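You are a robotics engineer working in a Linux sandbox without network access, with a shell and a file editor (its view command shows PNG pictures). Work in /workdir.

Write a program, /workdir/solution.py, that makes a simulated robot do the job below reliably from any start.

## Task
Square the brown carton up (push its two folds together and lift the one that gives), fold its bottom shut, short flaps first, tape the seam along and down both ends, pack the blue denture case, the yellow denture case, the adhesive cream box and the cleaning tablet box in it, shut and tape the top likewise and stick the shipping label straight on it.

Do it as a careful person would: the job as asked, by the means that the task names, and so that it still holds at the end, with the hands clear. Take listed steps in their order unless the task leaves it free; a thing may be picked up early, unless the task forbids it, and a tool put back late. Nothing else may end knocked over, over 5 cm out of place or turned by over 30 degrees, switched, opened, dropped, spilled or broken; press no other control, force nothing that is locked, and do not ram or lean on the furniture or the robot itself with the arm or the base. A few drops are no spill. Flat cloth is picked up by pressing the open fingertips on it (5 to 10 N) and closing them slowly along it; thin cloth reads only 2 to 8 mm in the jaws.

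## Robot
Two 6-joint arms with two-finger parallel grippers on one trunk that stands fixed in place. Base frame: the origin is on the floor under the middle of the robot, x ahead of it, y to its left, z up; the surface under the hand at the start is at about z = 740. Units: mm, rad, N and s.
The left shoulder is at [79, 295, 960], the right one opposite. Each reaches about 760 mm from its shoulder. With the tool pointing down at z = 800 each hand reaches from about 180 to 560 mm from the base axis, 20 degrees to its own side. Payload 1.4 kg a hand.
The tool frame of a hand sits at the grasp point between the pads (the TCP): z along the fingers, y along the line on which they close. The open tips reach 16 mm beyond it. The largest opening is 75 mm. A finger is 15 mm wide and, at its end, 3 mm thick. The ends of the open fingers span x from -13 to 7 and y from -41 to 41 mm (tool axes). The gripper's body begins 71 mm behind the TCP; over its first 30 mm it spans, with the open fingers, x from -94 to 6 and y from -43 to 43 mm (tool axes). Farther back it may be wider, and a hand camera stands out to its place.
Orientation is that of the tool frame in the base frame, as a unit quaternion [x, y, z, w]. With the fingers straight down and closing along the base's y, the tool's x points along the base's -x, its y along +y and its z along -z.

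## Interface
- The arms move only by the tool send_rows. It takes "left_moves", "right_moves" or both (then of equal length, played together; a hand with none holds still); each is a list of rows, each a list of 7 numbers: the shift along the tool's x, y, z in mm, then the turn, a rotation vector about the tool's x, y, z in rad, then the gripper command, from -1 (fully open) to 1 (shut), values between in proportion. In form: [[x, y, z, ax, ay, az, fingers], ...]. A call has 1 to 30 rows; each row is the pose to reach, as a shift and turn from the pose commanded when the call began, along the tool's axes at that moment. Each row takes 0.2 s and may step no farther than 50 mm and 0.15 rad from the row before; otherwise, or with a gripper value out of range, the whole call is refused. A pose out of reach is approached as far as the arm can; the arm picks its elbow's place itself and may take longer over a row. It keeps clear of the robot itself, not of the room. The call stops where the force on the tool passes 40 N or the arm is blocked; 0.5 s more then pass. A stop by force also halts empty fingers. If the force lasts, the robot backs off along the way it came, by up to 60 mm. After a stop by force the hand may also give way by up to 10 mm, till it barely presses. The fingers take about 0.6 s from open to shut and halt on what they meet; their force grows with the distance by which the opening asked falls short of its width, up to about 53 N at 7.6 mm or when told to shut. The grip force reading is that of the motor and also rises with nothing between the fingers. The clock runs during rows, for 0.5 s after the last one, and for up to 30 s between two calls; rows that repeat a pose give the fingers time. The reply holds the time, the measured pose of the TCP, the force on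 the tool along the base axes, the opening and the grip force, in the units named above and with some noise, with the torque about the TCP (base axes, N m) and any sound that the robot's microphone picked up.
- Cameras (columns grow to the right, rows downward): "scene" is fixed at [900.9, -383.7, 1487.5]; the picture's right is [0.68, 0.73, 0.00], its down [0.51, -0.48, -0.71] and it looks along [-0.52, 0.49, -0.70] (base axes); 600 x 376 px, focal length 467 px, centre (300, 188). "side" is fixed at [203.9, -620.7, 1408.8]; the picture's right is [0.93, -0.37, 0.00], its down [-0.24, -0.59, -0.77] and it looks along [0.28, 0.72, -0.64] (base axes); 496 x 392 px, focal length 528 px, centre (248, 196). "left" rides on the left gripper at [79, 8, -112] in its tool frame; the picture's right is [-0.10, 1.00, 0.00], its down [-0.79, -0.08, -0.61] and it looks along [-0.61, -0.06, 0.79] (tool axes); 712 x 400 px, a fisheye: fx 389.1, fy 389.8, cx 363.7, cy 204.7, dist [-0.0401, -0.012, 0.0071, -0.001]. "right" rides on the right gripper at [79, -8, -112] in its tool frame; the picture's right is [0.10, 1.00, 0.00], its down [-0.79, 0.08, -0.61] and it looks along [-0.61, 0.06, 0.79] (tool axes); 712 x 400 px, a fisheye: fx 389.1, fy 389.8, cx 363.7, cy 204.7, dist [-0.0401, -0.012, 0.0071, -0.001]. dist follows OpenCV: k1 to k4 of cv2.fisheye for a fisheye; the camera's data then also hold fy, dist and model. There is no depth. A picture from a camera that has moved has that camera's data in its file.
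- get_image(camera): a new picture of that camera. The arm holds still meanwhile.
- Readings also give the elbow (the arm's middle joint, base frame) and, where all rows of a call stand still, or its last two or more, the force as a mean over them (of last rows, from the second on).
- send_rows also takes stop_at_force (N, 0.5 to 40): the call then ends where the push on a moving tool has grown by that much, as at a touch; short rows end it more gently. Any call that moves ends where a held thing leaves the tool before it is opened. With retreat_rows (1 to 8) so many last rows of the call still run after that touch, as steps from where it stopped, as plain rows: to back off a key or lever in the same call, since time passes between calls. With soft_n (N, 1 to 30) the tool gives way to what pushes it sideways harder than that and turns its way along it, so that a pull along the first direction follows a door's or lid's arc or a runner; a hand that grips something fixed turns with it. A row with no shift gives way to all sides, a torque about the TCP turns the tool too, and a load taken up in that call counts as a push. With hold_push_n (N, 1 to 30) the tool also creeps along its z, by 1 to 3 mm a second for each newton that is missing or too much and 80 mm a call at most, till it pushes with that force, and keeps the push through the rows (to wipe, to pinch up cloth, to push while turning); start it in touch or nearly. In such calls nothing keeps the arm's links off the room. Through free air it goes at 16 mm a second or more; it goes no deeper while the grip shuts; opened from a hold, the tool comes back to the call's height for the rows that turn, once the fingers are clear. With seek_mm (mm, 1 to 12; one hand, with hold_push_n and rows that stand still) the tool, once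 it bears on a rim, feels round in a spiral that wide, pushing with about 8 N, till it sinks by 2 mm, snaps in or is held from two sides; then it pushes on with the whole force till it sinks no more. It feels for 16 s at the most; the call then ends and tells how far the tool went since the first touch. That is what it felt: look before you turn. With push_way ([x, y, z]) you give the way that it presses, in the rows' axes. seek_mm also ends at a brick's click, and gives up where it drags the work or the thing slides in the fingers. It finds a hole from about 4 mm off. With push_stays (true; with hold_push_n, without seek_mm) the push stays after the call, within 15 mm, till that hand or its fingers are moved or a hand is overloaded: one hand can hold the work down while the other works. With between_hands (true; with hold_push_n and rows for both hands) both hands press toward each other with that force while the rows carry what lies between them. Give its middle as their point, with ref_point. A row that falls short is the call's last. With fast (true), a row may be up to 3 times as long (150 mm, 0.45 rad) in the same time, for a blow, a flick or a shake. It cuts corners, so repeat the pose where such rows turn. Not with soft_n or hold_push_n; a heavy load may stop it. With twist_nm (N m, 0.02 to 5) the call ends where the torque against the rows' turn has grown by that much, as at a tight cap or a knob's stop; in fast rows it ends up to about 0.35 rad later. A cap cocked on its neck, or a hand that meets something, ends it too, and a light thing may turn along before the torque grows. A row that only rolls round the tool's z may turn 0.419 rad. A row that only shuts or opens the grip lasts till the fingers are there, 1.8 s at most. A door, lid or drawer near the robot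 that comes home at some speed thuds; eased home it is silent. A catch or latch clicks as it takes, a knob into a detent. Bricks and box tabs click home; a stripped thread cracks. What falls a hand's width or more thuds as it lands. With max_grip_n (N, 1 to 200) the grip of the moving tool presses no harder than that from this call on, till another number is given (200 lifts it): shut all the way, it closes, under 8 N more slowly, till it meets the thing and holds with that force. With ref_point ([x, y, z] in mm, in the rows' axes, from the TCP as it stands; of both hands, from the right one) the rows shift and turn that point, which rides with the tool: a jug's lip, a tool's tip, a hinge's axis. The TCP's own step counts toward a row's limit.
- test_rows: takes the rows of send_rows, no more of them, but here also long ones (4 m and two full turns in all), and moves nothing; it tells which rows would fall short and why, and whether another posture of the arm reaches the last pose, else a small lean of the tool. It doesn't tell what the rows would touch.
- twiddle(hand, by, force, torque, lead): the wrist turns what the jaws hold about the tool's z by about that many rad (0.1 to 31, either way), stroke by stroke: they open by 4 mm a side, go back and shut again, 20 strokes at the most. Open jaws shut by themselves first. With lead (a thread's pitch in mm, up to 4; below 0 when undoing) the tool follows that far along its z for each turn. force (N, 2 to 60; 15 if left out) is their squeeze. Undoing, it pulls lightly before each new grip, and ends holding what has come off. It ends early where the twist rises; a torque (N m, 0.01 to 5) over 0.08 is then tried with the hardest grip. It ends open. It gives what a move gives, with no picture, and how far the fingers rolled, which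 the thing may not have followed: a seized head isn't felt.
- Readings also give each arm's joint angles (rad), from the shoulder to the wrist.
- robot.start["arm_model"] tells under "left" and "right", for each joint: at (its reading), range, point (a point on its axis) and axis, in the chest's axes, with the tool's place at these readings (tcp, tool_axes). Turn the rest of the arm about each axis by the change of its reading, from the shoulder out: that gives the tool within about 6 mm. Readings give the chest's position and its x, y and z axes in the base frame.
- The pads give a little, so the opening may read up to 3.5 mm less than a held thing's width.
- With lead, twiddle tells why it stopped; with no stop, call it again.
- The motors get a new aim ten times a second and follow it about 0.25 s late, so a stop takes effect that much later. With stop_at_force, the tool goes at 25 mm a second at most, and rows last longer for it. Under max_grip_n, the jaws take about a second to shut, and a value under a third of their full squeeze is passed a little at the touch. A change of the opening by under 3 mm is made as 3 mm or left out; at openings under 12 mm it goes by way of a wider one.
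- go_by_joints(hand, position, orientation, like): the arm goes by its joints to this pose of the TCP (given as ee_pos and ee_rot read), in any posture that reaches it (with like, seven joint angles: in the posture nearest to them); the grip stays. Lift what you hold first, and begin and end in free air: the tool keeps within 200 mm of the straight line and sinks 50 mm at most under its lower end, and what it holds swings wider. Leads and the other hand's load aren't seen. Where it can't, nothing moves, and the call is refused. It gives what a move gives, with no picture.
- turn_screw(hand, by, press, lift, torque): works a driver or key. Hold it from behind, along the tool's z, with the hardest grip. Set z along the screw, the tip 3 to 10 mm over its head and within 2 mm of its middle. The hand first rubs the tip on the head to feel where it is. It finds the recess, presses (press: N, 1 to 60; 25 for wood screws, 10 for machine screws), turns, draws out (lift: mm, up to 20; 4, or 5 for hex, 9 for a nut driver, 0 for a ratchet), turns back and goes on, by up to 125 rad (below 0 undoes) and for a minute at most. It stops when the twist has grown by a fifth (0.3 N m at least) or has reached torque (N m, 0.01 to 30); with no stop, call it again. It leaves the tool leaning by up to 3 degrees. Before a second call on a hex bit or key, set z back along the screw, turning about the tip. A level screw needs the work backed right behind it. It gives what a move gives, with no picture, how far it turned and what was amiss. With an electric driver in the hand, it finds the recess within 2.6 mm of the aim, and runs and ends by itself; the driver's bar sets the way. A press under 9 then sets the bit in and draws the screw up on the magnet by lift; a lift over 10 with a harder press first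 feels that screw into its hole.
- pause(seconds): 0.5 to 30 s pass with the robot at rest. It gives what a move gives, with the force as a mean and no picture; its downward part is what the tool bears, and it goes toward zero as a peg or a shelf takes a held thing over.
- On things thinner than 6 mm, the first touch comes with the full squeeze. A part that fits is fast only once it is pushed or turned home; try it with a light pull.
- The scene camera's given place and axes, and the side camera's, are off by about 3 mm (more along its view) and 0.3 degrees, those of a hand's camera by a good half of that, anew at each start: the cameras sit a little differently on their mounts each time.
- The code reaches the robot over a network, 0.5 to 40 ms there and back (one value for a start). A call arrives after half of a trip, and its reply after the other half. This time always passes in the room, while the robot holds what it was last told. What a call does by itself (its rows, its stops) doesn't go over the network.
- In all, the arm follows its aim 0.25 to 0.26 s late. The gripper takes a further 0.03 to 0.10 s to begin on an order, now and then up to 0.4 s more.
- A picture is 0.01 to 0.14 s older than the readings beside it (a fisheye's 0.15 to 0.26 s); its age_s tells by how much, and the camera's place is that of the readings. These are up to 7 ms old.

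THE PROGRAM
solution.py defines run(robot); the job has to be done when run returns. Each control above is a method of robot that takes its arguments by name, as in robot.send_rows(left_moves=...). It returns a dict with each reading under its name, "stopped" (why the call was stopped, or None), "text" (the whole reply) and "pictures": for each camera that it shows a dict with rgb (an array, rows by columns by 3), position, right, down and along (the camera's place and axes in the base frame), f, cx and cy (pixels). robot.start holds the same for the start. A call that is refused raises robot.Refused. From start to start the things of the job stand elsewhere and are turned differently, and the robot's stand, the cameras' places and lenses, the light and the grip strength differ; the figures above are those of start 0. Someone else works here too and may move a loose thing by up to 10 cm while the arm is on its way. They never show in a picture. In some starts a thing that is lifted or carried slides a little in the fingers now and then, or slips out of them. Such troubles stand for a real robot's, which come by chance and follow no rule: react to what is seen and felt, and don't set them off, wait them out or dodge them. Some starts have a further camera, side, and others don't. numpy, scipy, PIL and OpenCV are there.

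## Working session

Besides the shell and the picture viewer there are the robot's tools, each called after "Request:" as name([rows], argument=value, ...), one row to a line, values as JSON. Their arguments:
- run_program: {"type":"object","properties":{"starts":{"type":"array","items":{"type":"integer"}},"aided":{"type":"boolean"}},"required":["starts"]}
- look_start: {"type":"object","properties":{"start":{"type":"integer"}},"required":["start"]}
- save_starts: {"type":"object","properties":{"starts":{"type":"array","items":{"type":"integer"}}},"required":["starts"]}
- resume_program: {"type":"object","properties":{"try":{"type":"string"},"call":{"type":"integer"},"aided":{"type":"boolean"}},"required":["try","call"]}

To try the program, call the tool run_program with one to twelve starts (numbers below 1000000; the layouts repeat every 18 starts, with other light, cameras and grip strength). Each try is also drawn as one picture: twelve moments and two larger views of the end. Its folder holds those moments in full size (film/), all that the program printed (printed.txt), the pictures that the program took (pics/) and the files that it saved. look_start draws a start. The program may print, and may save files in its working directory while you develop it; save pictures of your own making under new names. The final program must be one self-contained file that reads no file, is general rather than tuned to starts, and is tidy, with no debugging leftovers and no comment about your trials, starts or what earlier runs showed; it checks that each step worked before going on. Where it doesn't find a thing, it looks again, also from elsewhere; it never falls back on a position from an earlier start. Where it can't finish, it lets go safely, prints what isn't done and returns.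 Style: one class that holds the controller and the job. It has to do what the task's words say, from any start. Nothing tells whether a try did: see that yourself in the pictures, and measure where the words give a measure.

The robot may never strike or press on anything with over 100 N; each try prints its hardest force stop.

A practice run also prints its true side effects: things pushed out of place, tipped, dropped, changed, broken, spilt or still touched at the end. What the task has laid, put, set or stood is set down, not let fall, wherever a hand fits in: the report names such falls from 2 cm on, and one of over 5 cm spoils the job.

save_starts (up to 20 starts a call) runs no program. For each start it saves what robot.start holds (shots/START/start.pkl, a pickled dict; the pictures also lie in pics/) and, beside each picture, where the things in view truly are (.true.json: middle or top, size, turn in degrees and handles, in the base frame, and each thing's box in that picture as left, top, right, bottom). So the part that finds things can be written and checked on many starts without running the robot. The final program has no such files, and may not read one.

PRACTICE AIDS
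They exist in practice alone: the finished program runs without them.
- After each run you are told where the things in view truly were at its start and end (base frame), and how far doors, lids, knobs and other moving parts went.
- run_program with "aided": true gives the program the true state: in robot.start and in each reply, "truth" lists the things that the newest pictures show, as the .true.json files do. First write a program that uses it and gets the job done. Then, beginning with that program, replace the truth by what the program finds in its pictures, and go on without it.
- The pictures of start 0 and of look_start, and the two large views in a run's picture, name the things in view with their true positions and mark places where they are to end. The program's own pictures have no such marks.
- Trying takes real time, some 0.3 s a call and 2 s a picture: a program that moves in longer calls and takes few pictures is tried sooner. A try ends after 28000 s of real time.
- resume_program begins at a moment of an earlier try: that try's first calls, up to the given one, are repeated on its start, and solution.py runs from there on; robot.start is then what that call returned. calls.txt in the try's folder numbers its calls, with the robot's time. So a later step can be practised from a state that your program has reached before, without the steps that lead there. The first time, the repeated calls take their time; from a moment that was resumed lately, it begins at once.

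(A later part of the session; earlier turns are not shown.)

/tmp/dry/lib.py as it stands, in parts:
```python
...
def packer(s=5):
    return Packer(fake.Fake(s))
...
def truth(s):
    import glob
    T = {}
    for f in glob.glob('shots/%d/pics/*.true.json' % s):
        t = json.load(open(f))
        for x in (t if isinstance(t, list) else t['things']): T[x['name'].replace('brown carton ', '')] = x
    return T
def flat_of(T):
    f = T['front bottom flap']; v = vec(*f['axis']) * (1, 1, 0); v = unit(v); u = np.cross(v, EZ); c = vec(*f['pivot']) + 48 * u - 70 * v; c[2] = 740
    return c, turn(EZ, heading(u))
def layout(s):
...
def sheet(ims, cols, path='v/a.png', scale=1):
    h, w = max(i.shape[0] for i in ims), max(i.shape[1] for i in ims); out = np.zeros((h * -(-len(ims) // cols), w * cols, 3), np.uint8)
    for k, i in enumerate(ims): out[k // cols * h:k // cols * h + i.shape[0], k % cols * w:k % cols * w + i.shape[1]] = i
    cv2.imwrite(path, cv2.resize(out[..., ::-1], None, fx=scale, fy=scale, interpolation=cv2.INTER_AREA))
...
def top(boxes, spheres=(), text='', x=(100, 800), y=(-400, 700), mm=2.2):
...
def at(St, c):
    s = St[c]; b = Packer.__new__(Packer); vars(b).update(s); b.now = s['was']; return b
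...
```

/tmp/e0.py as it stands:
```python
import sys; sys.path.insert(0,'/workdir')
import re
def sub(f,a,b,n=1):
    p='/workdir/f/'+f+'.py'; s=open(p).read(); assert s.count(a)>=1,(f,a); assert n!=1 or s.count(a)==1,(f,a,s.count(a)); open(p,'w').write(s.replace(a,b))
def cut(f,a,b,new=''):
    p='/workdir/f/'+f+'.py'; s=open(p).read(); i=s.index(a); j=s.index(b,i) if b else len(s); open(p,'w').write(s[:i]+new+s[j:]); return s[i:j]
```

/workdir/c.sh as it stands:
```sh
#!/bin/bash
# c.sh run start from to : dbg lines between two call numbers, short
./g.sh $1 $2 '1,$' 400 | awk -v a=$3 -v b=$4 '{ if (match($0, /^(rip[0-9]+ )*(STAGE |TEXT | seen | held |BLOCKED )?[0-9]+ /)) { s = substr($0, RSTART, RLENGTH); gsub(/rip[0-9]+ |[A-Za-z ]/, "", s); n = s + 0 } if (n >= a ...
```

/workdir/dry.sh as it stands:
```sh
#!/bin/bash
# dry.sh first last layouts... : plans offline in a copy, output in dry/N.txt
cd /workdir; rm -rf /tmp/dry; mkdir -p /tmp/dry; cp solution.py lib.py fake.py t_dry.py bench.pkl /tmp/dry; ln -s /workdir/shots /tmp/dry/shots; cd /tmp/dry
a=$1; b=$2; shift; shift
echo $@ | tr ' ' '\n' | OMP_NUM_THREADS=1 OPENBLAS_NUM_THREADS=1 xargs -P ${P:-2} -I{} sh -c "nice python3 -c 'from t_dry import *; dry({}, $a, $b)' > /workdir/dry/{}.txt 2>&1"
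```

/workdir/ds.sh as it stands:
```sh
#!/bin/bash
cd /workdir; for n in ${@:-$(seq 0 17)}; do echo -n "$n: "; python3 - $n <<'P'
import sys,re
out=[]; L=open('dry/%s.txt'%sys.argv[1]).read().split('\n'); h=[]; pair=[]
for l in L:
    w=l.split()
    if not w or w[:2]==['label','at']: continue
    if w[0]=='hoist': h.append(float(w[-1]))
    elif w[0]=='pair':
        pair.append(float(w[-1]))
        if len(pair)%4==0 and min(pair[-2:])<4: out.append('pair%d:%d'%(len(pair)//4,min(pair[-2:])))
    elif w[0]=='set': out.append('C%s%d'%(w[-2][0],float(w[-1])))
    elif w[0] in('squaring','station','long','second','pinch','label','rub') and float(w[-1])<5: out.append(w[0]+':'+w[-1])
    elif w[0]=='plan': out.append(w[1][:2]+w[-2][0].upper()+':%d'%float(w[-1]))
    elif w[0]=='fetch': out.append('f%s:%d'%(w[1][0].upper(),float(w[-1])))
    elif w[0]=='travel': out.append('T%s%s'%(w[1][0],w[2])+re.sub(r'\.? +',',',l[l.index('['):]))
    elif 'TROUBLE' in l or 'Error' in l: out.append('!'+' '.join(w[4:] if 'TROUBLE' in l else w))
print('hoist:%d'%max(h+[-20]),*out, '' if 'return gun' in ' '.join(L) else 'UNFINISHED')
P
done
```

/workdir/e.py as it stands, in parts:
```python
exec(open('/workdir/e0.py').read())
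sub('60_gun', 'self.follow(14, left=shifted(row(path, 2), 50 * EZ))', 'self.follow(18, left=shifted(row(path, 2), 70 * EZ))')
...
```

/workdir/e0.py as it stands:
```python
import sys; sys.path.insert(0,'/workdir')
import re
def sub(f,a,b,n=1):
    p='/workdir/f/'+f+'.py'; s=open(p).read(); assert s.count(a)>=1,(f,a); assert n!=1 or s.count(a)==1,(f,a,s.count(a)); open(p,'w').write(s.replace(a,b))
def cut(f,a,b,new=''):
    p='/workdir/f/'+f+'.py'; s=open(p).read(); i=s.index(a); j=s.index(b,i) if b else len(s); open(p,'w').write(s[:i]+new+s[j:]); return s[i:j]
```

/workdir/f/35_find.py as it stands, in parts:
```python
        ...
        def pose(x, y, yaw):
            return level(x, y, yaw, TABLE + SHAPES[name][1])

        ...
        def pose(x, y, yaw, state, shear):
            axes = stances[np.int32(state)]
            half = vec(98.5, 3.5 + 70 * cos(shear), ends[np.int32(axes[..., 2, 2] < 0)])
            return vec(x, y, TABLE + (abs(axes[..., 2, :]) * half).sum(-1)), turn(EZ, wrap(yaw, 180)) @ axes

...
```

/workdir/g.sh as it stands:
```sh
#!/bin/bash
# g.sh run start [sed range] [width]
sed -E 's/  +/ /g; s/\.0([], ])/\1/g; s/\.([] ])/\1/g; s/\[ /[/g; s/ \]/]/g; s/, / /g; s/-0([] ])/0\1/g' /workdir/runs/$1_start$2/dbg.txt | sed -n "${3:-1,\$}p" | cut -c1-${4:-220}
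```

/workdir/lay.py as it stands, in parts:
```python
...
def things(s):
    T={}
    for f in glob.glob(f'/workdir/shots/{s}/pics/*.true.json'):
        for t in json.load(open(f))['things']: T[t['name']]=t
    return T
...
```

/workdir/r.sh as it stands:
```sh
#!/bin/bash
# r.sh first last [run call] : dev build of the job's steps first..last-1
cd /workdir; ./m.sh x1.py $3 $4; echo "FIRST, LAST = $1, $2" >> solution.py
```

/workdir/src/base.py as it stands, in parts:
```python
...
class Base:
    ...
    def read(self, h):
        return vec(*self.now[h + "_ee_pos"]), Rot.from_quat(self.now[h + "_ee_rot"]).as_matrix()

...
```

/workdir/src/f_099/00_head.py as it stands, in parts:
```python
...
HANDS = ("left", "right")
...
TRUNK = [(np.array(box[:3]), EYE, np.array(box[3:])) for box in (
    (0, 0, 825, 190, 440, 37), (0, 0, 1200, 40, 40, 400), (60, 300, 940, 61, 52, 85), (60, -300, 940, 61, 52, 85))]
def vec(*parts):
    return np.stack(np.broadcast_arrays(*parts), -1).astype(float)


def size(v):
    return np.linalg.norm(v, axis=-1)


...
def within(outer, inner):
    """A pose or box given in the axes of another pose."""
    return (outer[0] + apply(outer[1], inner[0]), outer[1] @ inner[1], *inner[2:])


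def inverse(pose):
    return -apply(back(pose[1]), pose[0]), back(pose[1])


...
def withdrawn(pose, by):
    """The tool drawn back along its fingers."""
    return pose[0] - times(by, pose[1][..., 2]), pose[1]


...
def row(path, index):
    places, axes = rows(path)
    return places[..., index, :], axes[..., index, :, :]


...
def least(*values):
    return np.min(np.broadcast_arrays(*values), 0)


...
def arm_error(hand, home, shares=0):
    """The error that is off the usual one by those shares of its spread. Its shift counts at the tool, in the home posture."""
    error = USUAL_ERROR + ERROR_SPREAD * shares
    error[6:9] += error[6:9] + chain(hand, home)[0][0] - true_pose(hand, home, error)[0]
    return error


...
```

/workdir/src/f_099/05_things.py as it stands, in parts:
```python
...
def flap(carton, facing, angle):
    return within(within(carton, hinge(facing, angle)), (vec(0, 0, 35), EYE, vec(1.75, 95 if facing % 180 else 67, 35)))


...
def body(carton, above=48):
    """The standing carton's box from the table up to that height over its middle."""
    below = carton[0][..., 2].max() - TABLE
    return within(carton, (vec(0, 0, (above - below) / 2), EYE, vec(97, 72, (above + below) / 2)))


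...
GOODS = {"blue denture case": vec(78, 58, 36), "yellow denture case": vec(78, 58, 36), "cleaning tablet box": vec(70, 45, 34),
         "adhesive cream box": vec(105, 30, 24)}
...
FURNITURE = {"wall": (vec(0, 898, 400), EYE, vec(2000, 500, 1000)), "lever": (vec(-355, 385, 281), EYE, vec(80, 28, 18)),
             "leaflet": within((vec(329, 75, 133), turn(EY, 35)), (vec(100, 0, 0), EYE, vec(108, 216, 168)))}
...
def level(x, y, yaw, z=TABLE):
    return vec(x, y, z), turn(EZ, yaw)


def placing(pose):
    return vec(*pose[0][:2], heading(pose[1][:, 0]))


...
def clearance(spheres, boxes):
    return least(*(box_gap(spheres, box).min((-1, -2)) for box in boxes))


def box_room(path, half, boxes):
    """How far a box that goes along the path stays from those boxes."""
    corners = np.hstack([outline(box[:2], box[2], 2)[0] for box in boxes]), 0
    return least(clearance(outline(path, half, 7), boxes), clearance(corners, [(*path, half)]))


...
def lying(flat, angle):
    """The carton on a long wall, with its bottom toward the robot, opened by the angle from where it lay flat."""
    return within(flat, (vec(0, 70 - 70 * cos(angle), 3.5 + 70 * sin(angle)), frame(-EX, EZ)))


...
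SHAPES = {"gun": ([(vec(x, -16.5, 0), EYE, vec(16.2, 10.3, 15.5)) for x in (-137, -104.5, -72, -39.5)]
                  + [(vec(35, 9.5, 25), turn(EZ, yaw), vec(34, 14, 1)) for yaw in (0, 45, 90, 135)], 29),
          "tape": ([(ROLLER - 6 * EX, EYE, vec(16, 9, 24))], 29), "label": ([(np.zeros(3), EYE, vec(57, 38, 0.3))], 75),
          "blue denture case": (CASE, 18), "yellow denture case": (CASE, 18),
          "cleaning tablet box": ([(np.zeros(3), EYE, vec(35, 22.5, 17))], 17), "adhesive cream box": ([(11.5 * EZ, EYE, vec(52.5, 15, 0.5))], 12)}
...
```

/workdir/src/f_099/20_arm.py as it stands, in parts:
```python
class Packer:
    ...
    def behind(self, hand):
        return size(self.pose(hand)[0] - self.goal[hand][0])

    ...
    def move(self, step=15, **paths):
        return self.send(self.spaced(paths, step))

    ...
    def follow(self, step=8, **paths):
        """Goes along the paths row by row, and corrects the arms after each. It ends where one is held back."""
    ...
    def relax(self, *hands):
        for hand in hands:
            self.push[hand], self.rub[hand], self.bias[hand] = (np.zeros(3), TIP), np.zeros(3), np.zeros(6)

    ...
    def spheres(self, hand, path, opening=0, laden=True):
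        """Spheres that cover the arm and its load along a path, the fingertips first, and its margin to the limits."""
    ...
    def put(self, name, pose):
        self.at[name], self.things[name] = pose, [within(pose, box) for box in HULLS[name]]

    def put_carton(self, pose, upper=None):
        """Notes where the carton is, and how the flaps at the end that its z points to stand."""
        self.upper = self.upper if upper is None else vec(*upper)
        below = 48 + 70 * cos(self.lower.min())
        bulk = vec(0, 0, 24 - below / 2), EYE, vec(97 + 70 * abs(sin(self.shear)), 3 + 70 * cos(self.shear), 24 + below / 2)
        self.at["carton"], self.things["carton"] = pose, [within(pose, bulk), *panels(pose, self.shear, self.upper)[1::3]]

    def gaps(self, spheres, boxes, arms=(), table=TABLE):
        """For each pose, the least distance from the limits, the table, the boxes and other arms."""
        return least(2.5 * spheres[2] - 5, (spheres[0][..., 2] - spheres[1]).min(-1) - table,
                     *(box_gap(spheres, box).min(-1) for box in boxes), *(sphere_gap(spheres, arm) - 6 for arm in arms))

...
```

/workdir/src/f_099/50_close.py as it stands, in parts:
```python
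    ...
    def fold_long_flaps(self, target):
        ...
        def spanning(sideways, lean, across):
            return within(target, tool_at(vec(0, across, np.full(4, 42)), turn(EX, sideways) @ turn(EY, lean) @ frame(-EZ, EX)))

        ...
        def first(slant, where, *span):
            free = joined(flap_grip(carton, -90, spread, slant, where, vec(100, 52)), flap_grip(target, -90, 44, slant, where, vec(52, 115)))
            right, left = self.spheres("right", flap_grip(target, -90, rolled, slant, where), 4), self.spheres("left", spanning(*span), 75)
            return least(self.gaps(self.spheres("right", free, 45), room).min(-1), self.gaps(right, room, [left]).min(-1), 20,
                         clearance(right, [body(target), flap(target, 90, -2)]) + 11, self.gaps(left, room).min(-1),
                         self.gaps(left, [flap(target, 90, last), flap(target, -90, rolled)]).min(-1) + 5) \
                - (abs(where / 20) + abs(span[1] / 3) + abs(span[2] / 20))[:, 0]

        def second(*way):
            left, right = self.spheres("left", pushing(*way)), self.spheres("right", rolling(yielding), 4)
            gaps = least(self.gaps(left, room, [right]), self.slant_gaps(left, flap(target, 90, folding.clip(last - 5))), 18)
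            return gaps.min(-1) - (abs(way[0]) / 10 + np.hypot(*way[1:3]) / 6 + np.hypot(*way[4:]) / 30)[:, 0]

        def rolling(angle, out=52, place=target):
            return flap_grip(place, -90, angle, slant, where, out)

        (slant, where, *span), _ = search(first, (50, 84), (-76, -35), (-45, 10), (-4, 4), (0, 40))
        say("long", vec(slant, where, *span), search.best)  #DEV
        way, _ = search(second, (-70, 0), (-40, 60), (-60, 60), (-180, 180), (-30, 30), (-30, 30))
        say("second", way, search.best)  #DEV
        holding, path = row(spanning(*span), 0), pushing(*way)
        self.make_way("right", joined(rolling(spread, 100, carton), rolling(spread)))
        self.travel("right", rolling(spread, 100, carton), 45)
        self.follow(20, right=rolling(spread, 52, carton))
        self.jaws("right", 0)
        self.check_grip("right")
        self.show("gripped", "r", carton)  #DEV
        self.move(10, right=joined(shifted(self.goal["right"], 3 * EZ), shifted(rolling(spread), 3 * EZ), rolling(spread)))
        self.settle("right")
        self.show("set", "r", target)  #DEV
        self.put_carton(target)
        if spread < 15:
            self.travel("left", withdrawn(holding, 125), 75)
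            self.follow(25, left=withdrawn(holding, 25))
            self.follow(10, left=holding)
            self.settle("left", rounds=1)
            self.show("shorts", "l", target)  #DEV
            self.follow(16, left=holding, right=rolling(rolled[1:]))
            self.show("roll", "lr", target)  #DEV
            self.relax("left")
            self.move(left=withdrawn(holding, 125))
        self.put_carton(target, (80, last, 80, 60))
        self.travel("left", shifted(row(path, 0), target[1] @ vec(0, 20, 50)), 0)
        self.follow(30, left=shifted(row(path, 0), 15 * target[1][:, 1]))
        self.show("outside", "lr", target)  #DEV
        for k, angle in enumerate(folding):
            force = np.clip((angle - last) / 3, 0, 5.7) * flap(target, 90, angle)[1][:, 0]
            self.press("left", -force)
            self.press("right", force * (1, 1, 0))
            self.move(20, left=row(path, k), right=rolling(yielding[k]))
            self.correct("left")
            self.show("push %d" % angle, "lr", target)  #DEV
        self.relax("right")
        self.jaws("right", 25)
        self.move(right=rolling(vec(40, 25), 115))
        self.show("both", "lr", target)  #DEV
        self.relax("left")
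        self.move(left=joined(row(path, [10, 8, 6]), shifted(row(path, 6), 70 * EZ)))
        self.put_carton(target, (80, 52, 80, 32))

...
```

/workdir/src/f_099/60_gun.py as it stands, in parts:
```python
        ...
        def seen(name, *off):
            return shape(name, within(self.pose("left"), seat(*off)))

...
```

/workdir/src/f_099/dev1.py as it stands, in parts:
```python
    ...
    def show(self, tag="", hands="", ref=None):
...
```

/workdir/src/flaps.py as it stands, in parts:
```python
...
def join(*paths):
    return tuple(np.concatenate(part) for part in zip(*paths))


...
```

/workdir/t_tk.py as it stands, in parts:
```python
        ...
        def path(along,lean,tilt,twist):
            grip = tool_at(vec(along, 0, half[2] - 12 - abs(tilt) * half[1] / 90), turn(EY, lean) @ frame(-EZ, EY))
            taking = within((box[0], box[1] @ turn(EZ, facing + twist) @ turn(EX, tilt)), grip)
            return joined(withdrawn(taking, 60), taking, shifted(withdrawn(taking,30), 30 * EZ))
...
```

```bash
cd /workdir; for d in runs/09[789]_*; do s=${d##*start}; echo -n "L$((s%18)) "; grep -A2 "long flaps$" $d/dbg.txt | grep "^station" | tr -s ' ' | sed 's/station//' > /tmp/a; grep "^long" $d/dbg.txt | tr -s ' ' | sed 's/long//' > /tmp/b; paste /tmp/a /tmp/b | tr '\n\t' '| '; echo; done | sort -V | cut -c1-190
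```

```text
L0  [418.1 68.4 13.5 7.6] 52.1  [ 83.3 -69.9 -27.9 0.1 23.4] 15.3| [425.5 30.9 25.9 2.2] 65.5  [ 74.1 -76. -29.3 0.1 18.9] 13.0|
L0  [421.3 67.6 17.9 4.9] 53.8  [ 84. -70.2 -28.4 0. 20.6] 15.4| [427.3 32.1 24.8 0. ] 67.4  [ 74.1 -76. -34.2 0. 14. ] 13.3|
L1  [416.3 11.2 20.3 0. ] 66.5  [ 81.2 -71.8 -25.4 -0. 27. ] 15.1| [419.6 43.4 27.9 0. ] 68.5  [ 73.4 -76. -32.2 -0.3 18.3] 11.7|
L1  [418.5 7.5 19.9 1. ] 65.2  [ 81.2 -72.8 -28.1 -0. 20.2] 15.3| [422.1 38.8 27.4 0. ] 68.3  [ 73.4 -76. -27.1 -0. 17.6] 11.7|
L2  [349.3 51.9 28.2 0.1] 64.3  [ 73.8 -75. -30. 1. 19.3] 14.9| [403. 39.3 27.6 0. ] 69.3  [ 70.5 -75. -30.5 2. 18. ] 13.4|
L2  [352. 50.9 28.1 0.2] 61.1  [ 74.2 -76. -29.8 0.1 17.3] 13.1| [402.4 40.7 28. 0. ] 69.4  [ 73. -76. -29.3 -0.2 16.4] 11.1|
L2  [352. 54.1 28.6 0.1] 64.4  [ 73.2 -76. -31.1 -0.3 16.3] 11.4| [402.1 40. 28.1 0. ] 69.4  [ 73. -76. -27. 0.1 19. ] 11.0|
L3  [345.4 64.9 32.3 0. ] 59.4  [ 77.6 -75.4 -27.3 0.1 21. ] 15.1| [401.4 41.1 28.5 0. ] 69.3  [ 73.1 -75.8 -30.8 0. 17.8] 11.1|
L3  [346.8 64.3 31.9 0.6] 58.5  [ 75. -75. -32.8 0.1 17.1] 15.4| [392.5 87.2 25.7 1.5] 57.1  [ 75. -51.9 -28.6 0.3 25.3] -2.6| [403.6 40.5 27.8 0. ] 69.3  [ 69.5 -74.8 -28. 3.6 22. ] 14.0|
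L3  [350.7 67.5 31. 0. ] 59.0  [ 77.7 -75.1 -27.5 0.1 20.4] 15.1| [401.4 41.1 28.5 0. ] 69.3  [ 73. -76. -29. -0. 20.2] 11.0|
L3  [353.3 67.5 30.7 0. ] 59.2  [ 78.5 -70.7 -31. 1.6 18.6] 15.0| [403.6 40.5 27.8 0. ] 69.3  [ 73. -76. -30.4 0. 17.4] 11.1|
L4  [428.8 47. 16.9 6.8] 30.5  [ 82.2 -72.4 -29.4 0. 19.3] 15.4| [448.8 16. 18.2 8.2] 56.7  [ 75.1 -76. -24.4 0.5 23.2] 13.8|
L4  [434.7 43.8 15.7 10.2] 38.7  [ 81.1 -72.2 -29.8 -0. 18.8] 15.4| [446.6 24.1 19.7 6.4] 59.0  [ 73.8 -76. -28.6 0.1 18.7] 12.5|
L5  [388.4 25.6 23.5 1.1] 67.3  [ 73.2 -74.7 -29.4 1.5 19.8] 14.7| [402.2 39.3 28. 0. ] 69.4  [ 69.3 -74.2 -27.3 4. 22.7] 13.7|
L5  [398.5 25.6 22.4 3.6] 64.5  [ 77.2 -75.5 -29. 0. 19.6] 15.2| [402.9 40. 28. 0. ] 69.3  [ 73.1 -75.9 -28.2 -0.1 17.7] 11.1|
L6  [351.4 71.2 27.9 0. ] 61.9  [ 75. -75. -30.4 0.3 17.7] 14.5| [413.4 67.3 26.7 0.4] 67.6  [ 71.8 -75. -31.6 1.1 17.2] 13.7|
L6  [355.7 72.3 28. 0. ] 62.3  [ 76.6 -75.9 -27.4 0. 21.3] 15.1| [404.9 62.9 28.1 1.3] 67.3  [ 73.1 -76. -28.2 -0. 17.3] 11.2|
L7  [441.8 -41.4 20.6 8.9] 49.8  [ 79.2 -72.9 -31.5 0. 17.6] 15.5| [445.3 2.6 23.6 2.6] 62.0  [ 72.5 -76. -34.2 0.1 15.4] 10.3|
L7  [442.8 -24.2 22.8 5.4] 54.0  [ 79.2 -73.1 -31.2 -0. 17.7] 15.5| [443. -12.8 20.3 5.6] 59.1  [ 73.2 -76. -25.3 0.3 20.7] 11.2|
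L8  [388.8 29.9 21.6 0. ] 68.2  [ 80.1 -71.2 -26.9 0.9 23.1] 15.0| [403.4 42.2 27.4 0.5] 68.7  [ 73. -76. -30.4 0. 19.7] 11.0|
L8  [389. 30.7 21.7 0. ] 68.3  [ 79. -73.5 -29.9 -0. 19.5] 15.3| [404.9 40.4 27.3 0. ] 69.1  [ 73. -76. -28.4 -0.1 21.6] 11.0|
L10  [400.3 45.7 15.7 3.8] 59.6  [ 73.4 -74.7 -29.1 1.3 19.7] 14.5| [407.3 42.4 24.5 0. ] 68.4  [ 71.6 -73.4 -40.5 1. 9.4] 13.2|
L11  [418. 72. 19.5 2.3] 63.9  [ 75. -75. -31.5 0.4 17.7] 15.2| [424.9 36.3 25. 0. ] 67.6  [ 72.5 -75. -26. 1.8 23.2] 14.3|
L12  [353.6 213.7 28. 3.4] 11.5  [ 74.8 -72.9 -31.4 1.1 17. ] 14.1| [402.7 212.9 23.6 4.5] 12.8  [ 72.1 -67.9 -36.3 3.7 12.5] 11.4| [389. 163.8 21.3 1.9] -1.1  [ 73.6 -59.9 -28.5 4. 16.8] 4.
L12  [355.2 207.6 28. 3.4] 16.2  [ 75. -73.5 -31.6 0.6 17.4] 14.3| [397.9 212.5 23. 5.8] 13.2  [ 74. -63.5 -34.8 3.3 17.6] 9.6| [390.1 212.6 21.5 1.9] -5.9  [ 75. -59.4 -22.4 1.7 36. ] 4.5|
L12  [356.2 213.6 27.2 4.9] 9.9  [ 77.2 -73.3 -31.6 0.3 18.2] 15.2| [390.8 194.4 19.5 5.9] 14.3  [ 78.7 -57.9 -34.8 0.1 16. ] 4.9|
L12  [366.1 213.6 32.7 4.9] 13.5  [ 77. -75.8 -27.4 0. 21.5] 15.1| [391.5 180.9 22.3 4.7] 7.2  [ 77.6 -61.7 -26.2 1.5 20.9] 5.4|
L12  [370.5 216.4 31.9 4.4] 11.3  [ 83.3 -71. -30. 0. 18.7] 15.5| [398.5 213. 23.6 6.5] 13.9  [ 75.6 -68.2 -31.6 0.4 11.2] 8.5|
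L13  [421. 56.7 18.1 4.6] 61.5  [ 83.5 -69.5 -29.3 0.3 20.6] 15.4| [426.7 45. 25.2 0. ] 67.6  [ 74.1 -76. -29.9 -0.1 19.1] 13.0|
L13  [423.8 49.6 18.6 5.2] 61.2  [ 84. -69.9 -28.4 0.3 20.9] 15.4| [427.2 41. 25.1 0. ] 67.6  [ 74.1 -76. -28.9 0.1 18.8] 13.0|
L13  [431.8 48.4 17.6 7.1] 58.6  [ 75. -74.9 -32.1 0.4 17.2] 15.2| [435.3 36.8 23.4 0. ] 66.8  [ 73.3 -74.9 -26.4 1.5 22.4] 14.2|
L14  [408.3 36.8 14.9 3.6] 61.0  [ 70.7 -75. -27.8 2.8 22.4] 14.2| [407.5 36.5 23.9 0. ] 68.3  [ 71.9 -72.9 -37.5 1.3 10.9] 12.7|
L15  [339. -17. 23.9 5.4] 37.0  [ 69.4 -76. -45. 0.5 4.5] 5.2|
L15  [349.6 -14.4 22.4 3.9] 37.9  [ 69.8 -76. -33.9 -0.1 9.7] 5.8| [405.9 40.3 22.9 7.5] 56.3  [ 74.5 -71.7 -28.7 0. 16.7] 9.7|
L16  [389.4 39.7 24.9 0. ] 69.3  [ 75. -74.9 -19.9 2.5 28.4] 14.0| [402.2 42.7 28. 0. ] 69.4  [ 71. -75. -30.7 1.2 17.9] 13.1|
L17  [392.7 -38.1 16.5 1.8] 62.0  [ 70.1 -75. -27.7 3.4 23.1] 14.0| [407.6 -30.4 24. 0. ] 65.6  [ 69.4 -72.1 -33.9 3.8 15.9] 12.6|
```

```bash
cd /workdir && ./c.sh 099 255 696 815 200
```

```text
 seen 696 carton q93 [389 76 791] 9 err [2 -2 0] [0 0 0] shear 1 +0 flaps [0 -15 1 -15] [0 0 -1 1]
 in [-29.5 -35 -3.1] q91
 inside [56 24 -26] [-32 -33 -26] [0 0]
STAGE 696 974s cleaning tablet box
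plan cleaning tablet box left -58.1
STAGE 696 974s the carton doesn't get to its place
set [335.8 140.6 42.3] left 25.0
701 gripped btf=-15 Ftf=-14 [388 74 748] 9 |l [378 152 873] e [0 0 0] 0 F [0 0 1]
704 set btf=-15 Ftf=-14 [333 141 748] 43 |l [281 199 874] e [-2 0 0] 0 F [1 0 0]
 seen 712 carton q92 [335 141 791] 43 err [1 -2 0] [0 0 0] shear 1 +0 flaps [0 -14 1 -15] [-1 2 -1 0]
plan cleaning tablet box left -46.2
fetch left -8.9
 seen 715 cleani q82 [-4.6 0.5 -8.3]
plan cleaning tablet box left -45.1
plan cleaning tablet box left -45.1
fetch left -9.7
 seen 718 cleani q96 [-2.6 -5 -8.3]
725 at cleaning tablet box btf=-15 Ftf=-14 [-224 -224 33] |l [-10 10 7] e [-9 10 2] 3 F [1 -7 -2]
MISSED 74.2
MOVED 727 label feeder [-11 7 0] 11 [116 389]
 seen 733 carton q92 [335 141 791] 43 err [1 -1 0] [0 0 0] shear 1 +0 flaps [0 -14 1 -15] [0 1 -1 -1]
 in [-34.4 25.8 0] q43
 seen 739 cleani q53 [-2.6 -5 -8.3]
 seen 745 cleani q49 [-2.6 -5 -8.3]
 seen 751 cleani q56 [2.3 -4.5 0.1]
 inside [57 23 -26] [-31 -33 -26] [0 0]
STAGE 751 1060s cleaning tablet box
plan cleaning tablet box left -46.8
plan cleaning tablet box left -46.8
fetch left -6.0
 seen 754 cleani q94 [2.1 -6.2 0.1]
760 at cleaning tablet box btf=-15 [333 141 748] 43 |l [-14 1 3] e [-1 1 -1] 0 F [1 0 0]
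TEXT 761 the left upper arm leant on something up to 8 N
width 44.5
TEXT 762 the left upper arm leant on something up to 8 N
766 down btf=-15 Ftf=-14 [333 141 748] 43 |l [-246 -211 -25] e [-1 -1 2] 0 F [0 0 1]
 item [1.2 2.6 4.6] 1
 seen 776 carton q90 [335 141 791] 43 err [1 -2 0] [0 0 -1] shear 1 +0 flaps [0 -14 1 -15] [-2 1 1 1]
 in [-36.4 25.2 0] q43
 seen 782 cleani q76 [0.1 -2.2 0.1]
 inside [58 25 -26] [-30 -32 -26] [0 0]
STAGE 782 1122s cleaning tablet box
plan cleaning tablet box right 12.0
MOVED 783 cleaning tablet box [52 -5 0] 0 [271 81]
 seen 785 cleani q95 [0.5 -2.8 -0.6]
plan cleaning tablet box right 12.0
 seen 788 cleani q96 [0 -3.4 -0.6]
794 at cleaning tablet box btf=-15 Ftf=-14 [-263 119 33] |r [9 -1 4] e [-1 -1 -1] 0 F [0 0 1]
width 44.1
804 down btf=-15 Ftf=-14 [2 -69 -1] |r [-41 30 -5] e [0 -3 0] 0 F [0 0 1]
 item [-0.1 -1.8 1] 15
 seen 814 carton q91 [335 141 791] 43 err [1 -1 0] [0 0 -1] shear 1 +0 flaps [0 -14 1 -15] [-2 1 0 -1]
 in [-31.5 33.4 -0.6] q63
 inside [58 24 -26] [-30 -33 -26] [-31 36 -27] [0 0 0]
STAGE 814 1176s adhesive cream box
plan adhesive cream box left 12.0
```

```bash
cd /workdir && cat > t_e.py <<'P'
import sys,glob,re,numpy as np,collections
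D=collections.defaultdict(list)
for d in sorted(sum((glob.glob('runs/%s_start*'%r) for r in sys.argv[1:]),[])):
    try: L=open(d+'/dbg.txt').read().split('\n')
    except OSError: continue
    st=''
    for l in L:
        l=re.sub(r'rip\d+ ','',l); w=l.split()
        if w[:1]==['STAGE']: st=' '.join(w[3:])
        if len(w)>2 and w[0].isdigit():
            tag=w[1] if not w[1].isdigit() else 'squeeze'
            if tag in('set','gripped','down'): tag+=':'+st[:8] if 'long' in st or 'hold' in st else ''
            if tag=='at': tag+=' gun' if w[2]=='gun' else ''
            for h,e,a in re.findall(r'\|(.) \[.*?\] e \[(.*?)\] (\d+)',l):
                D[tag,h].append((np.linalg.norm([float(x) for x in e.split()]),int(a),d[5:].replace('_start','/')+':'+w[0]))
for k,v in D.items():
    v.sort(reverse=True); seen=[]; top=[]
    for x in v:
        if x[2].split(':')[0] not in seen: seen.append(x[2].split(':')[0]); top.append('%d/%d %s'%x)
    print(*k,'n',len(v),'med %.0f'%v[len(v)//2][0],'|',*top[:4],sep=' ')
P
python3 t_e.py 097 098 099
```

```text
squeeze l n 284 med 5 | 56/13 097/210:119 38/8 097/165:115 27/6 099/254:120 19/4 099/264:116
squeeze r n 284 med 11 | 75/13 097/210:153 58/11 097/165:114 53/9 099/258:121 50/8 098/246:118
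slid l n 36 med 2 | 10/2 099/254:127 8/2 098/182:124 7/1 099/267:129 6/1 098/177:128
slid r n 36 med 3 | 14/3 098/182:124 13/3 097/164:124 10/2 099/254:127 10/2 097/210:235
upright l n 36 med 6 | 16/3 098/162:131 11/3 099/267:133 11/2 099/260:134 11/3 098/177:133
upright r n 36 med 13 | 23/4 099/267:133 22/3 097/192:135 20/3 098/162:131 20/3 098/177:133
over r n 36 med 11 | 23/3 098/246:138 19/4 098/162:135 19/3 098/228:138 17/3 097/192:139
at gun l n 149 med 2 | 5/1 097/192:1140 5/0 099/264:155 5/0 098/162:151 5/0 099/252:153
in l n 23 med 1 | 8/1 098/170:171 4/1 099/267:172 3/0 099/253:177 2/1 098/201:172
hoist l n 184 med 4 | 28/3 098/177:181 27/3 099/267:180 23/5 099/264:176 16/4 097/192:176
gripped r n 71 med 2 | 11/1 099/254:997 8/1 097/149:973 8/1 098/170:910 8/0 097/155:1026
set r n 36 med 2 | 6/1 099/256:197 4/1 099/252:197 4/1 098/201:199 4/1 097/175:196
spread l n 71 med 2 | 19/2 099/259:212 19/2 098/169:214 10/1 097/161:212 6/2 099/264:529
spread r n 71 med 3 | 15/3 099/259:212 14/4 098/169:214 6/3 097/161:212 6/1 099/264:529
short l n 71 med 6 | 17/3 097/160:242 14/3 098/177:689 14/3 099/259:241 14/3 097/149:243
short r n 71 med 4 | 13/2 098/182:682 11/2 098/193:882 9/1 097/192:248 9/1 099/258:688
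gripped:long fla r n 74 med 1 | 4/1 097/192:867 3/0 099/256:731 3/0 099/255:260 2/0 099/265:815
set:long fla r n 74 med 1 | 4/1 098/162:741 3/0 099/264:259 3/1 099/259:799 3/1 098/166:867
shorts l n 71 med 2 | 29/5 099/267:264 8/2 098/201:753 8/2 098/182:708 7/1 098/166:877
roll l n 71 med 2 | 29/5 099/267:265 4/1 098/201:765 4/1 097/192:836 3/1 098/166:889
roll r n 71 med 2 | 9/3 099/267:265 6/1 097/165:315 4/1 097/154:280 3/1 098/182:720
outside l n 74 med 1 | 12/3 097/160:286 5/1 098/163:821 4/0 099/256:760 4/1 098/166:893
outside r n 74 med 2 | 7/1 097/165:318 4/1 098/177:287 4/1 097/154:284 4/1 098/201:769
push l n 888 med 6 | 44/10 097/192:852 41/5 097/165:330 41/8 097/160:290 36/8 098/177:741
push r n 888 med 5 | 62/27 099/267:270 40/9 097/165:324 36/10 097/210:868 20/7 097/192:852
both l n 74 med 10 | 71/15 099/267:283 26/5 097/210:870 24/5 098/177:745 21/4 099/260:748
both r n 74 med 2 | 19/4 099/256:295 18/5 099/267:283 5/1 097/158:299 5/1 099/259:296
down:hold r n 300 med 5 | 29/5 099/264:318 26/5 097/210:921 26/4 097/192:905 26/3 098/177:764
hold r n 75 med 7 | 19/2 099/264:770 15/2 097/210:925 13/2 098/228:327 13/3 098/246:823
tape l n 1688 med 3 | 53/11 097/192:389 17/3 097/175:364 16/4 097/210:987 14/2 099/259:402
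gap l n 490 med 2 | 8/1 099/256:449 8/1 098/182:473 8/2 097/165:557 7/1 097/158:474
gap r n 490 med 3 | 8/1 097/192:598 8/2 097/165:557 8/2 097/149:475 8/2 098/228:523
at l n 115 med 2 | 25/3 097/165:670 13/3 099/255:725 11/1 097/164:613 10/2 098/201:605
down l n 108 med 2 | 12/2 097/160:563 8/2 098/182:576 7/1 098/246:632 6/1 097/161:639
gripped l n 88 med 2 | 4/1 099/259:531 4/0 099/256:598 3/0 097/175:543 3/0 099/265:508
set l n 88 med 2 | 5/1 098/183:718 5/1 097/161:576 4/1 098/182:654 4/1 097/155:788
at r n 71 med 2 | 21/4 099/259:630 20/4 098/169:646 5/1 098/193:740 4/1 097/161:659
down r n 66 med 2 | 17/2 097/175:706 9/1 097/161:557 9/2 097/160:593 6/1 098/166:637
peeled r n 35 med 2 | 7/1 097/210:1093 5/1 097/192:1048 5/0 098/228:925 4/1 098/170:913
laid r n 35 med 6 | 10/2 099/254:1019 9/2 097/160:903 9/2 097/164:934 8/2 098/182:948
dab l n 350 med 2 | 5/1 097/161:958 5/1 098/163:1185 4/1 097/158:982 4/1 097/150:961
let r n 35 med 3 | 5/1 099/253:1033 4/0 097/164:956 4/1 098/193:1136 4/1 097/161:971
done r n 35 med 2 | 5/1 097/161:1013 4/1 098/193:1177 4/0 099/264:983 3/1 097/154:999
in r n 13 med 1 | 2/1 099/258:172 2/0 099/256:172 2/0 099/252:172 2/0 098/162:170
hoist r n 104 med 5 | 17/3 097/164:168 16/3 099/258:173 14/3 097/150:172 14/3 099/254:170
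```

```bash
cd /workdir && ./c.sh 098 177 697 768 200; echo; ./c.sh 099 267 166 188 200; echo; ./c.sh 099 259 205 219 200
```

```text
 seen 697 carton q88 [397 37 790] 22 err [0 0 1] [0 0 0] shear 0.5 +0 flaps [69 -16 71 -15] [3 -1 1 -1]
STAGE 697 1059s long flaps
station [405.9 40.3 22.9 7.5] 56.3
 [31.6 34.5 35 35]
long [74.5 -71.7 -28.7 0 16.7] 9.7
second [-0.2 23.4 -27.5 -18.8 -28.6 29.2] 10.6
702 gripped btf=-15 Ftf=-15 ltf=71 rtf=69 [0 -72 -1] |r [-57 -83 95] e [-1 -1 1] 0 F [1 0 0]
705 set btf=-15 Ftf=-15 ltf=71 rtf=69 [0 -69 -1] |r [-56 -82 94] e [0 1 0] 0 F [4 0 -2]
715 shorts btf=-15 Ftf=-15 ltf=99 rtf=99 [0 -70 -1] |l [2 16 41] e [2 -1 -1] 0 F [0 -1 -1]
727 roll btf=59 Ftf=-15 ltf=98 rtf=98 [1 -68 -1] |l [0 17 42] e [0 1 0] 0 F [-2 4 3] |r [-56 -27 74] e [1 2 2] 1 F [0 -1 -2]
731 outside btf=59 Ftf=-15 ltf=87 rtf=87 [1 -68 -1] |l [2 118 88] e [1 0 0] 0 F [0 0 0] |r [-56 -27 74] e [1 2 2] 1 F [0 -1 -2]
732 push -36 btf=59 Ftf=-15 ltf=87 rtf=87 [2 -68 -1] |l [-2 105 85] e [-2 2 -3] 1 F [0 0 0] |r [-55 -27 73] e [1 2 1] 0 F [0 -1 -2]
733 push -24 btf=59 Ftf=-11 ltf=87 rtf=87 [2 -68 -1] |l [-1 97 92] e [-1 3 -2] 0 F [0 -1 -1] |r [-55 -27 73] e [1 2 1] 0 F [0 -1 -2]
734 push -12 btf=60 ltf=87 rtf=87 [2 -68 -1] |l [0 85 96] e [0 1 -3] 1 F [0 -1 2] |r [-55 -27 72] e [1 1 0] 1 F [1 0 -3]
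735 push 0 btf=59 Ftf=21 ltf=87 rtf=87 [2 -68 -1] |l [7 54 114] e [7 -19 14] 5 F [0 -4 -1] |r [-54 -26 74] e [2 3 1] 1 F [1 4 -3]
736 push 12 btf=54 Ftf=29 ltf=86 rtf=87 [2 -68 -1] |l [6 45 110] e [6 -17 11] 4 F [0 -4 -3] |r [-55 -29 77] e [1 3 0] 1 F [1 4 -2]
737 push 24 btf=49 Ftf=36 ltf=86 rtf=87 [2 -67 -1] |l [6 37 105] e [5 -14 8] 4 F [0 -3 -6] |r [-54 -31 80] e [2 4 0] 1 F [1 3 -2]
738 push 36 btf=44 Ftf=48 ltf=86 rtf=86 [2 -67 -1] |l [5 28 96] e [5 -14 4] 3 F [0 -1 -7] |r [-55 -33 83] e [2 4 0] 1 F [1 3 -2]
739 push 48 btf=44 Ftf=58 ltf=87 rtf=87 [2 -66 -1] |l [5 22 86] e [5 -11 1] 3 F [-1 2 -7] |r [-55 -33 83] e [2 5 0] 1 F [1 2 -2]
740 push 60 btf=44 Ftf=57 ltf=87 rtf=87 [2 -66 -1] |l [-4 51 71] e [-4 25 -5] 6 F [-1 0 -7] |r [-54 -34 83] e [2 4 0] 1 F [0 1 -2]
741 push 72 btf=44 Ftf=55 ltf=87 rtf=86 [2 -66 -1] |l [-6 57 68] e [-6 36 2] 8 F [-1 -2 -7] |r [-54 -35 84] e [3 3 1] 1 F [-1 1 -2]
742 push 84 btf=44 Ftf=63 ltf=88 rtf=87 [2 -66 -1] |l [-5 52 65] e [-5 34 9] 8 F [-1 -4 -8] |r [-54 -34 83] e [2 3 0] 1 F [-1 0 -2]
743 push 97 btf=44 Ftf=81 [1 -76 -1] |l [-2 40 56] e [-2 22 11] 5 F [-1 -5 -8] |r [-55 -42 83] e [2 -4 0] 1 F [-2 0 -1]
745 both btf=36 Ftf=81 [1 -76 -1] |l [-1 39 56] e [-2 21 12] 5 F [-1 -5 -8] |r [-55 -20 148] e [1 3 0] 0 F [0 0 0]
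 seen 753 carton q90 [418 23 790] 25 err [0 0 1] [0 0 0] shear 0.5 +0 flaps [86 44 86 34] [-6 12 -6 3]
STAGE 753 1124s hold
757 down btf=37 Ftf=43 ltf=86 rtf=85 [0 -71 -1] |r [15 22 124] e [0 -1 2] 1 F [1 0 -1]
760 down btf=48 Ftf=43 ltf=86 rtf=86 [0 -71 -1] |r [15 49 113] e [0 -2 2] 1 F [0 2 -1]
763 down btf=48 Ftf=49 ltf=87 rtf=86 [0 -71 -1] |r [16 45 100] e [1 5 16] 2 F [1 1 -5]
BLOCKED 764 25.3
764 down btf=49 Ftf=50 ltf=87 rtf=87 [0 -71 -1] |r [16 46 99] e [1 11 24] 3 F [1 0 -8]
768 hold btf=85 [-1 -73 -1] |r [15 26 52] e [0 10 6] 1 F [-1 -5 -10]

STAGE 166 247s the carton doesn't stand on its end
hoist left 1 [52 -29.9 -0.4 102.3 -0.3] -9.7
hoist right -1 [50.1 41.7 0.2 94.5 0] -12.3
172 in lw=91 t0 |l [254 22 870] e [-3 2 -3] 1 F [-1 1 1]
173 hoist bbf=-45 lw=84 t3 |l [282 8 929] e [9 -14 18] 4 F [-2 1 -1]
174 hoist bbf=-34 lw=86 [332 36 851] -81 t16 |l [319 15 961] e [3 -10 13] 3 F [1 0 -2]
175 hoist bbf=-33 lw=91 [352 35 874] -82 t25 |l [352 26 985] e [1 -3 2] 1 F [-1 1 -1]
176 hoist bbf=-35 [304 41 899] -82 t37 |l [328 29 1007] e [3 2 1] 1 F [-1 0 -1]
177 hoist bbf=-37 lw=81 [252 53 912] -84 t48 |l [301 22 1010] e [4 -2 4] 1 F [-1 0 -2]
178 hoist bbf=-35 lw=70 [287 68 913] -86 t61 |l [348 17 998] e [4 -11 11] 4 F [-2 1 -4]
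179 hoist bbf=-16 lw=71 [296 84 911] -86 t88 |l [377 36 963] e [-7 3 -4] 3 F [-1 0 -4]
180 hoist bbf=-11 btf=1 lw=75 [313 78 915] -85 t95 |l [399 41 960] e [-19 5 19] 3 F [1 -2 -11]
 seen 188 carton q92 [317 66 859] 97 err [3 -2 0] [0 0 0] shear -14.2 +2 flaps [0 1 0 -18] [-1 1 4 1]
STAGE 188 284s the long flaps don't stay folded
STAGE 188 284s the short flaps don't stay folded
station [371.4 15 19 11.9] 38.6
 [24.3 34.1 24.6 35]
STAGE 188 284s the carton doesn't get to its place
set [371.4 15 19] right 21.2
watch left [390 9.1 -29.2 -22] 12.2

 seen 205 carton q91 [434 -107 859] 21 err [1 1 0] [0 0 0] shear -0.6 +0 flaps [0 2 0 -5] [-2 -2 0 1]
STAGE 205 315s the long flaps don't stay out
pair left [-34.1 -48.6 -0.4] 17.9
pair right [14.9 0 -0.3] 19.6
pair left [-34.1 -48.6 -0.4] 17.9
pair right [14.9 0 -0.3] 19.6
212 spread bbf=-37 btf=8 Fbf=-41 Ftf=-4 [441 -125 901] -159 |l [61 94 96] e [3 -2 19] 2 F [0 0 0] |r [1 -109 75] e [-3 -15 0] 3 F [1 3 0]
```

```bash
cd /workdir && cat > e1.py <<'P'
exec(open('/workdir/e0.py').read())
sub('50_close', '''            return least(self.gaps(self.spheres("right", free, 45), room).min(-1), self.gaps(right, room, [left]).min(-1), 20,
                         clearance(right, [body(target), flap(target, 90, -2)]) + 11, self.gaps(left, room).min(-1),
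                         self.gaps(left, [flap(target, 90, last), flap(target, -90, rolled)]).min(-1) + 5) \\
                - (abs(where / 20) + abs(span[1] / 3) + abs(span[2] / 20))[:, 0]
''', '''            coming = self.spheres("left", withdrawn(spanning(*span), vec(0, 24, 50, 125)), 75)
            return least(self.gaps(self.spheres("right", free, 45), room).min(-1), self.gaps(right, room, [left]).min(-1), 20,
                         clearance(right, [body(target), flap(target, 90, -2)]) + 11, self.gaps(coming, room).min(-1),
                         clearance(coming, [flap(target, 90, last)]) + 5, clearance(left, [flap(target, -90, rolled)]) + 5) \\
                - (abs(where / 20) + abs(span[0] + 29) / 6 + abs(span[1] / 3) + abs(span[2] / 20))[:, 0]
''')
sub('50_close', "(-45, 10), (-4, 4), (0, 40))", "(-37, 10), (-4, 4), (0, 40))")
sub('50_close', '''            self.follow(25, left=withdrawn(holding, 25))
            self.follow(10, left=holding)
''', '''            if not (self.follow(25, left=withdrawn(holding, 25)) and self.follow(10, left=holding)):
                raise RuntimeError("the left hand doesn't get down to the short flaps")
''')
sub('50_close', '''            self.follow(16, left=holding, right=rolling(rolled[1:]))
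''', '''            if not self.follow(16, left=holding, right=rolling(rolled[1:])):
                self.relax(*HANDS)
                self.move(right=rolling(spread))
                raise RuntimeError("the right flap doesn't fold")
''')
sub('50_close', '''            self.show("push %d" % angle, "lr", target)  #DEV
''', '''            self.show("push %d" % angle, "lr", target)  #DEV
            if self.behind("right") > 30:
                self.relax(*HANDS)
                self.move(left=row(path, np.arange(k, -1, -1)), right=rolling(yielding[k]))
                raise RuntimeError("the left flap doesn't fold")
''')
P
python3 e1.py && ./r.sh 0 11 && cat > t_lay.py <<'P'
from lib import *
for s in range(18):
    b = layout(s); inv = inverse(b.bench); T = truth(s)
    f = lambda p: '%4d %4d %4d' % tuple(placing(within(inv, p)))
    print('%2d' % s, '%3d %3d %3d' % tuple(placing(b.bench)), '|', f(flat_of(T)), '|', *(f(b.at[n]) + ' |' for n in ('gun', 'label', *GOODS)), '' if 'red tape gun' in T else 'nogun')
P
python3 t_lay.py
```

```text
 0 465  93  -1 |   -2   -6    0 |   45  282    5 |  114 -286    0 |  157  104   96 |  177  -26  -92 |  -85 -217  -20 |   -1 -316  179 | nogun
 1 461 102  -2 |  -14    3   18 |   45  282    5 |  190 -299  -11 |  185  150  -97 |  176   16  -83 |  232 -160  151 |  -88 -297 -173 | nogun
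 2 403  72  -4 |  -49  -31   -7 |   44  282    5 |  151 -269  -31 |  178  146 -107 |  173   -2   -3 |  115 -110  -87 |   -9 -280  152 | nogun
 3 382 160   4 |  -19  -10    9 |   58  269    0 |  118 -279    0 |  170   98  -79 |  170  -58  -75 |  259 -247  108 |  -20 -224   42 | 
 4 487  46  -3 |   -9   13   -2 |   45  282    4 |   67 -296   -5 |  168  128  -88 |  156  -74   11 |  196 -188  170 |  -87 -194  155 | nogun
 5 401 109   4 |   -6    1    0 |   36  283    4 |  109 -277    0 |  173   97  -86 |  165  -37    6 |  161 -152 -106 |  -55 -277  139 | 
 6 381 207   2 |  -17  -13   -5 |   45  282    4 |  146 -276    7 |  176  119  -98 |  153 -128 -101 |   44 -326   -9 |  -66 -323  125 | nogun
 7 478  18  -2 |  -24    9   15 |   44  281    4 |  196 -240  -20 |  175  164  105 |  181  -81  -77 |  -73 -299 -175 |   42 -237 -173 | nogun
 8 420 180   0 |  -16  -19    3 |   45  282    4 |  124 -291  -19 |  186   85 -103 |  178  -17  -86 |  179 -148  -81 |    1 -314  -10 | nogun
 9 478  75   1 |    5    6    0 |   45  282    5 |  120 -272    0 |  174  134  110 |  185  -12  -93 |  187  -97  179 |  -11 -333   22 | nogun
10 444  81   4 |  -36  -48   -1 |   44  282    9 |   93 -270  -25 |  144  141  172 |  154   14 -113 |  120 -133  -83 |  -31 -319 -124 | 
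11 457 144   5 |   -2    0    0 |   39  281    5 |  114 -280    0 |  177   95  -85 |  177  -19  -92 |  151 -122 -100 |  -62 -235   36 | 
12 353 320  40 |  -21   19   -8 |   36  284    4 |   32 -285  -20 |  182  112 -100 |  173  -17  -90 |  171 -136   30 |  -74 -227 -121 | 
13 465 142   1 |  -52  -35    6 |   45  282    4 |  157 -287  -17 |  144  121  -49 |  169    0  -92 |  174  -96    0 |   73 -289   91 | nogun
14 434  86   6 |  -25   11   -1 |   59  282    1 |  134 -305    0 |  160  101  -83 |  168  -20  -93 |  157 -120   73 |   16 -310  -55 | 
15 344  79   1 |  -35   -8    5 |   15  273    2 |  146 -292  -23 |  157  140 -109 |  161   40    8 |  156 -151   47 |   22 -211    9 | 
16 415  59  -6 |    0   11    0 |   45  282    5 |  116 -268    0 |  168  119  166 |  170    8  -66 |  180 -122  -87 |  -78 -273  -22 | nogun
17 443  -3  -6 |  -25  -18   -7 |    0  267    6 |  157 -285    2 |  170  103  -85 |  155   -6  -92 |  162 -106  -75 |   47 -276   56 | 
```

```bash
cd /workdir && cat >> lib.py <<'P'
real_layout = layout
def layout(s):
    """From 1000 on: made-up layouts like the real ones; from 2000 on with the robot turned."""
    if s < 1000: return real_layout(s)
    r = np.random.default_rng(s); U = r.uniform; b = packer(s % 18)
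    for h in HANDS: b.error[h] = arm_error(h, b.home[h], r.normal(0, .6, 17).clip(-1.2, 1.2)); b.goal[h] = b.pose(h)
    while True:
        b.things, b.at = {}, {}
        b.bench = level(U(345, 490), U(-5, 210), U(-7, 7))
        if s >= 2000: b.bench = within(level(0, 0, U(20, 45), 0), level(U(440, 490), U(10, 60), 0))
        flat = within(b.bench, level(U(-55, 8), U(-50, 22), r.triangular(-15, 0, 20), 0))
        b.things.update({n: [within(b.bench, x)] for n, x in FURNITURE.items()}); b.put_carton(lying(flat, 2))
        keep = [within(flat, (np.zeros(3), EYE, vec(118, 165, 10)))]
        yaw = lambda: r.normal(-90, 13) if U() < .7 else U(-180, 180)
        draws = {'gun': lambda: (r.triangular(0, 45, 60), r.triangular(266, 282, 284), U(0, 8)), 'label': lambda: (r.triangular(25, 120, 205), r.triangular(-310, -285, -235), U(-32, 8)),
                 'blue denture case': lambda: (U(144, 186), U(85, 165), yaw()), 'yellow denture case': lambda: (U(153, 185), r.triangular(-135, -10, 45), yaw()),
                 'cleaning tablet box': lambda: (r.triangular(110, 165, 200), U(-190, -95), yaw()) if U() < .7 else (U(-90, 260), U(-330, -160), U(-180, 180)),
                 'adhesive cream box': lambda: (U(-90, 75), U(-335, -190), U(-180, 180))}
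        for n, draw_ in draws.items():
            for _ in range(25):
                b.put(n, within(b.bench, level(*draw_(), SHAPES[n][1])))
                reach = min(size(b.at[n][0][:2] - (60, y)) for y in (300, -300))
                if reach < 650 and all(box_room((x[0][None, None], x[1][None, None]), x[2], keep + (b.things['leaflet'] if n in GOODS else [])) > (1 if n == 'gun' else 7) for x in b.things[n]): break
            else: break
            keep += b.things[n]
        else: return b
P
python3 - <<'P'
import sys; sys.path.insert(0,'/workdir')
from lib import *
sheet([top({**layout(s).things,'trunk':TRUNK}, text=s) for s in (3,7,13,15,1000,1001,1002,1003,1004,1005,2000,2001)],4,scale=.75)
P
time ./dry.sh 1 11 1000 1001 1002 1003 15 12; ./ds.sh 1000 1001 1002 1003 15 12
```

```text
1000: hoist:-4 squaring:-3.5 Cr22 Tr-10[45,8,18.] clR:11 blL:11 yeL:10 adR:12 Cl25 
1001: hoist:6 Cr22 Tl-34[32,11,11.] clR:12 blL:11 yeR:10 adR:10 Cl25 
1002: hoist:4 Cr21 blL:11 yeL:10 clR:1 Cl25 clR:12 adR:-11 Cl25 adL:-8 fL:-7 Cl25 
1003: hoist:4 Cr21 clR:12 blL:11 yeL:9 adR:1 Cl25 adR:12 Cl25 
15: hoist:-10 squaring:-33.0 Cr21 blL:11 yeL:9 clR:-3 Cl25 clR:12 adR:12 Cl25 
12: hoist:-10 squaring:-24.0 Cl1 clL:12 blL:11 yeL:11 adR:10 Cl25 Tl0[13,-7,-7.] 
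real	4m40.219s
user	8m48.109s
sys	0m18.176s
```

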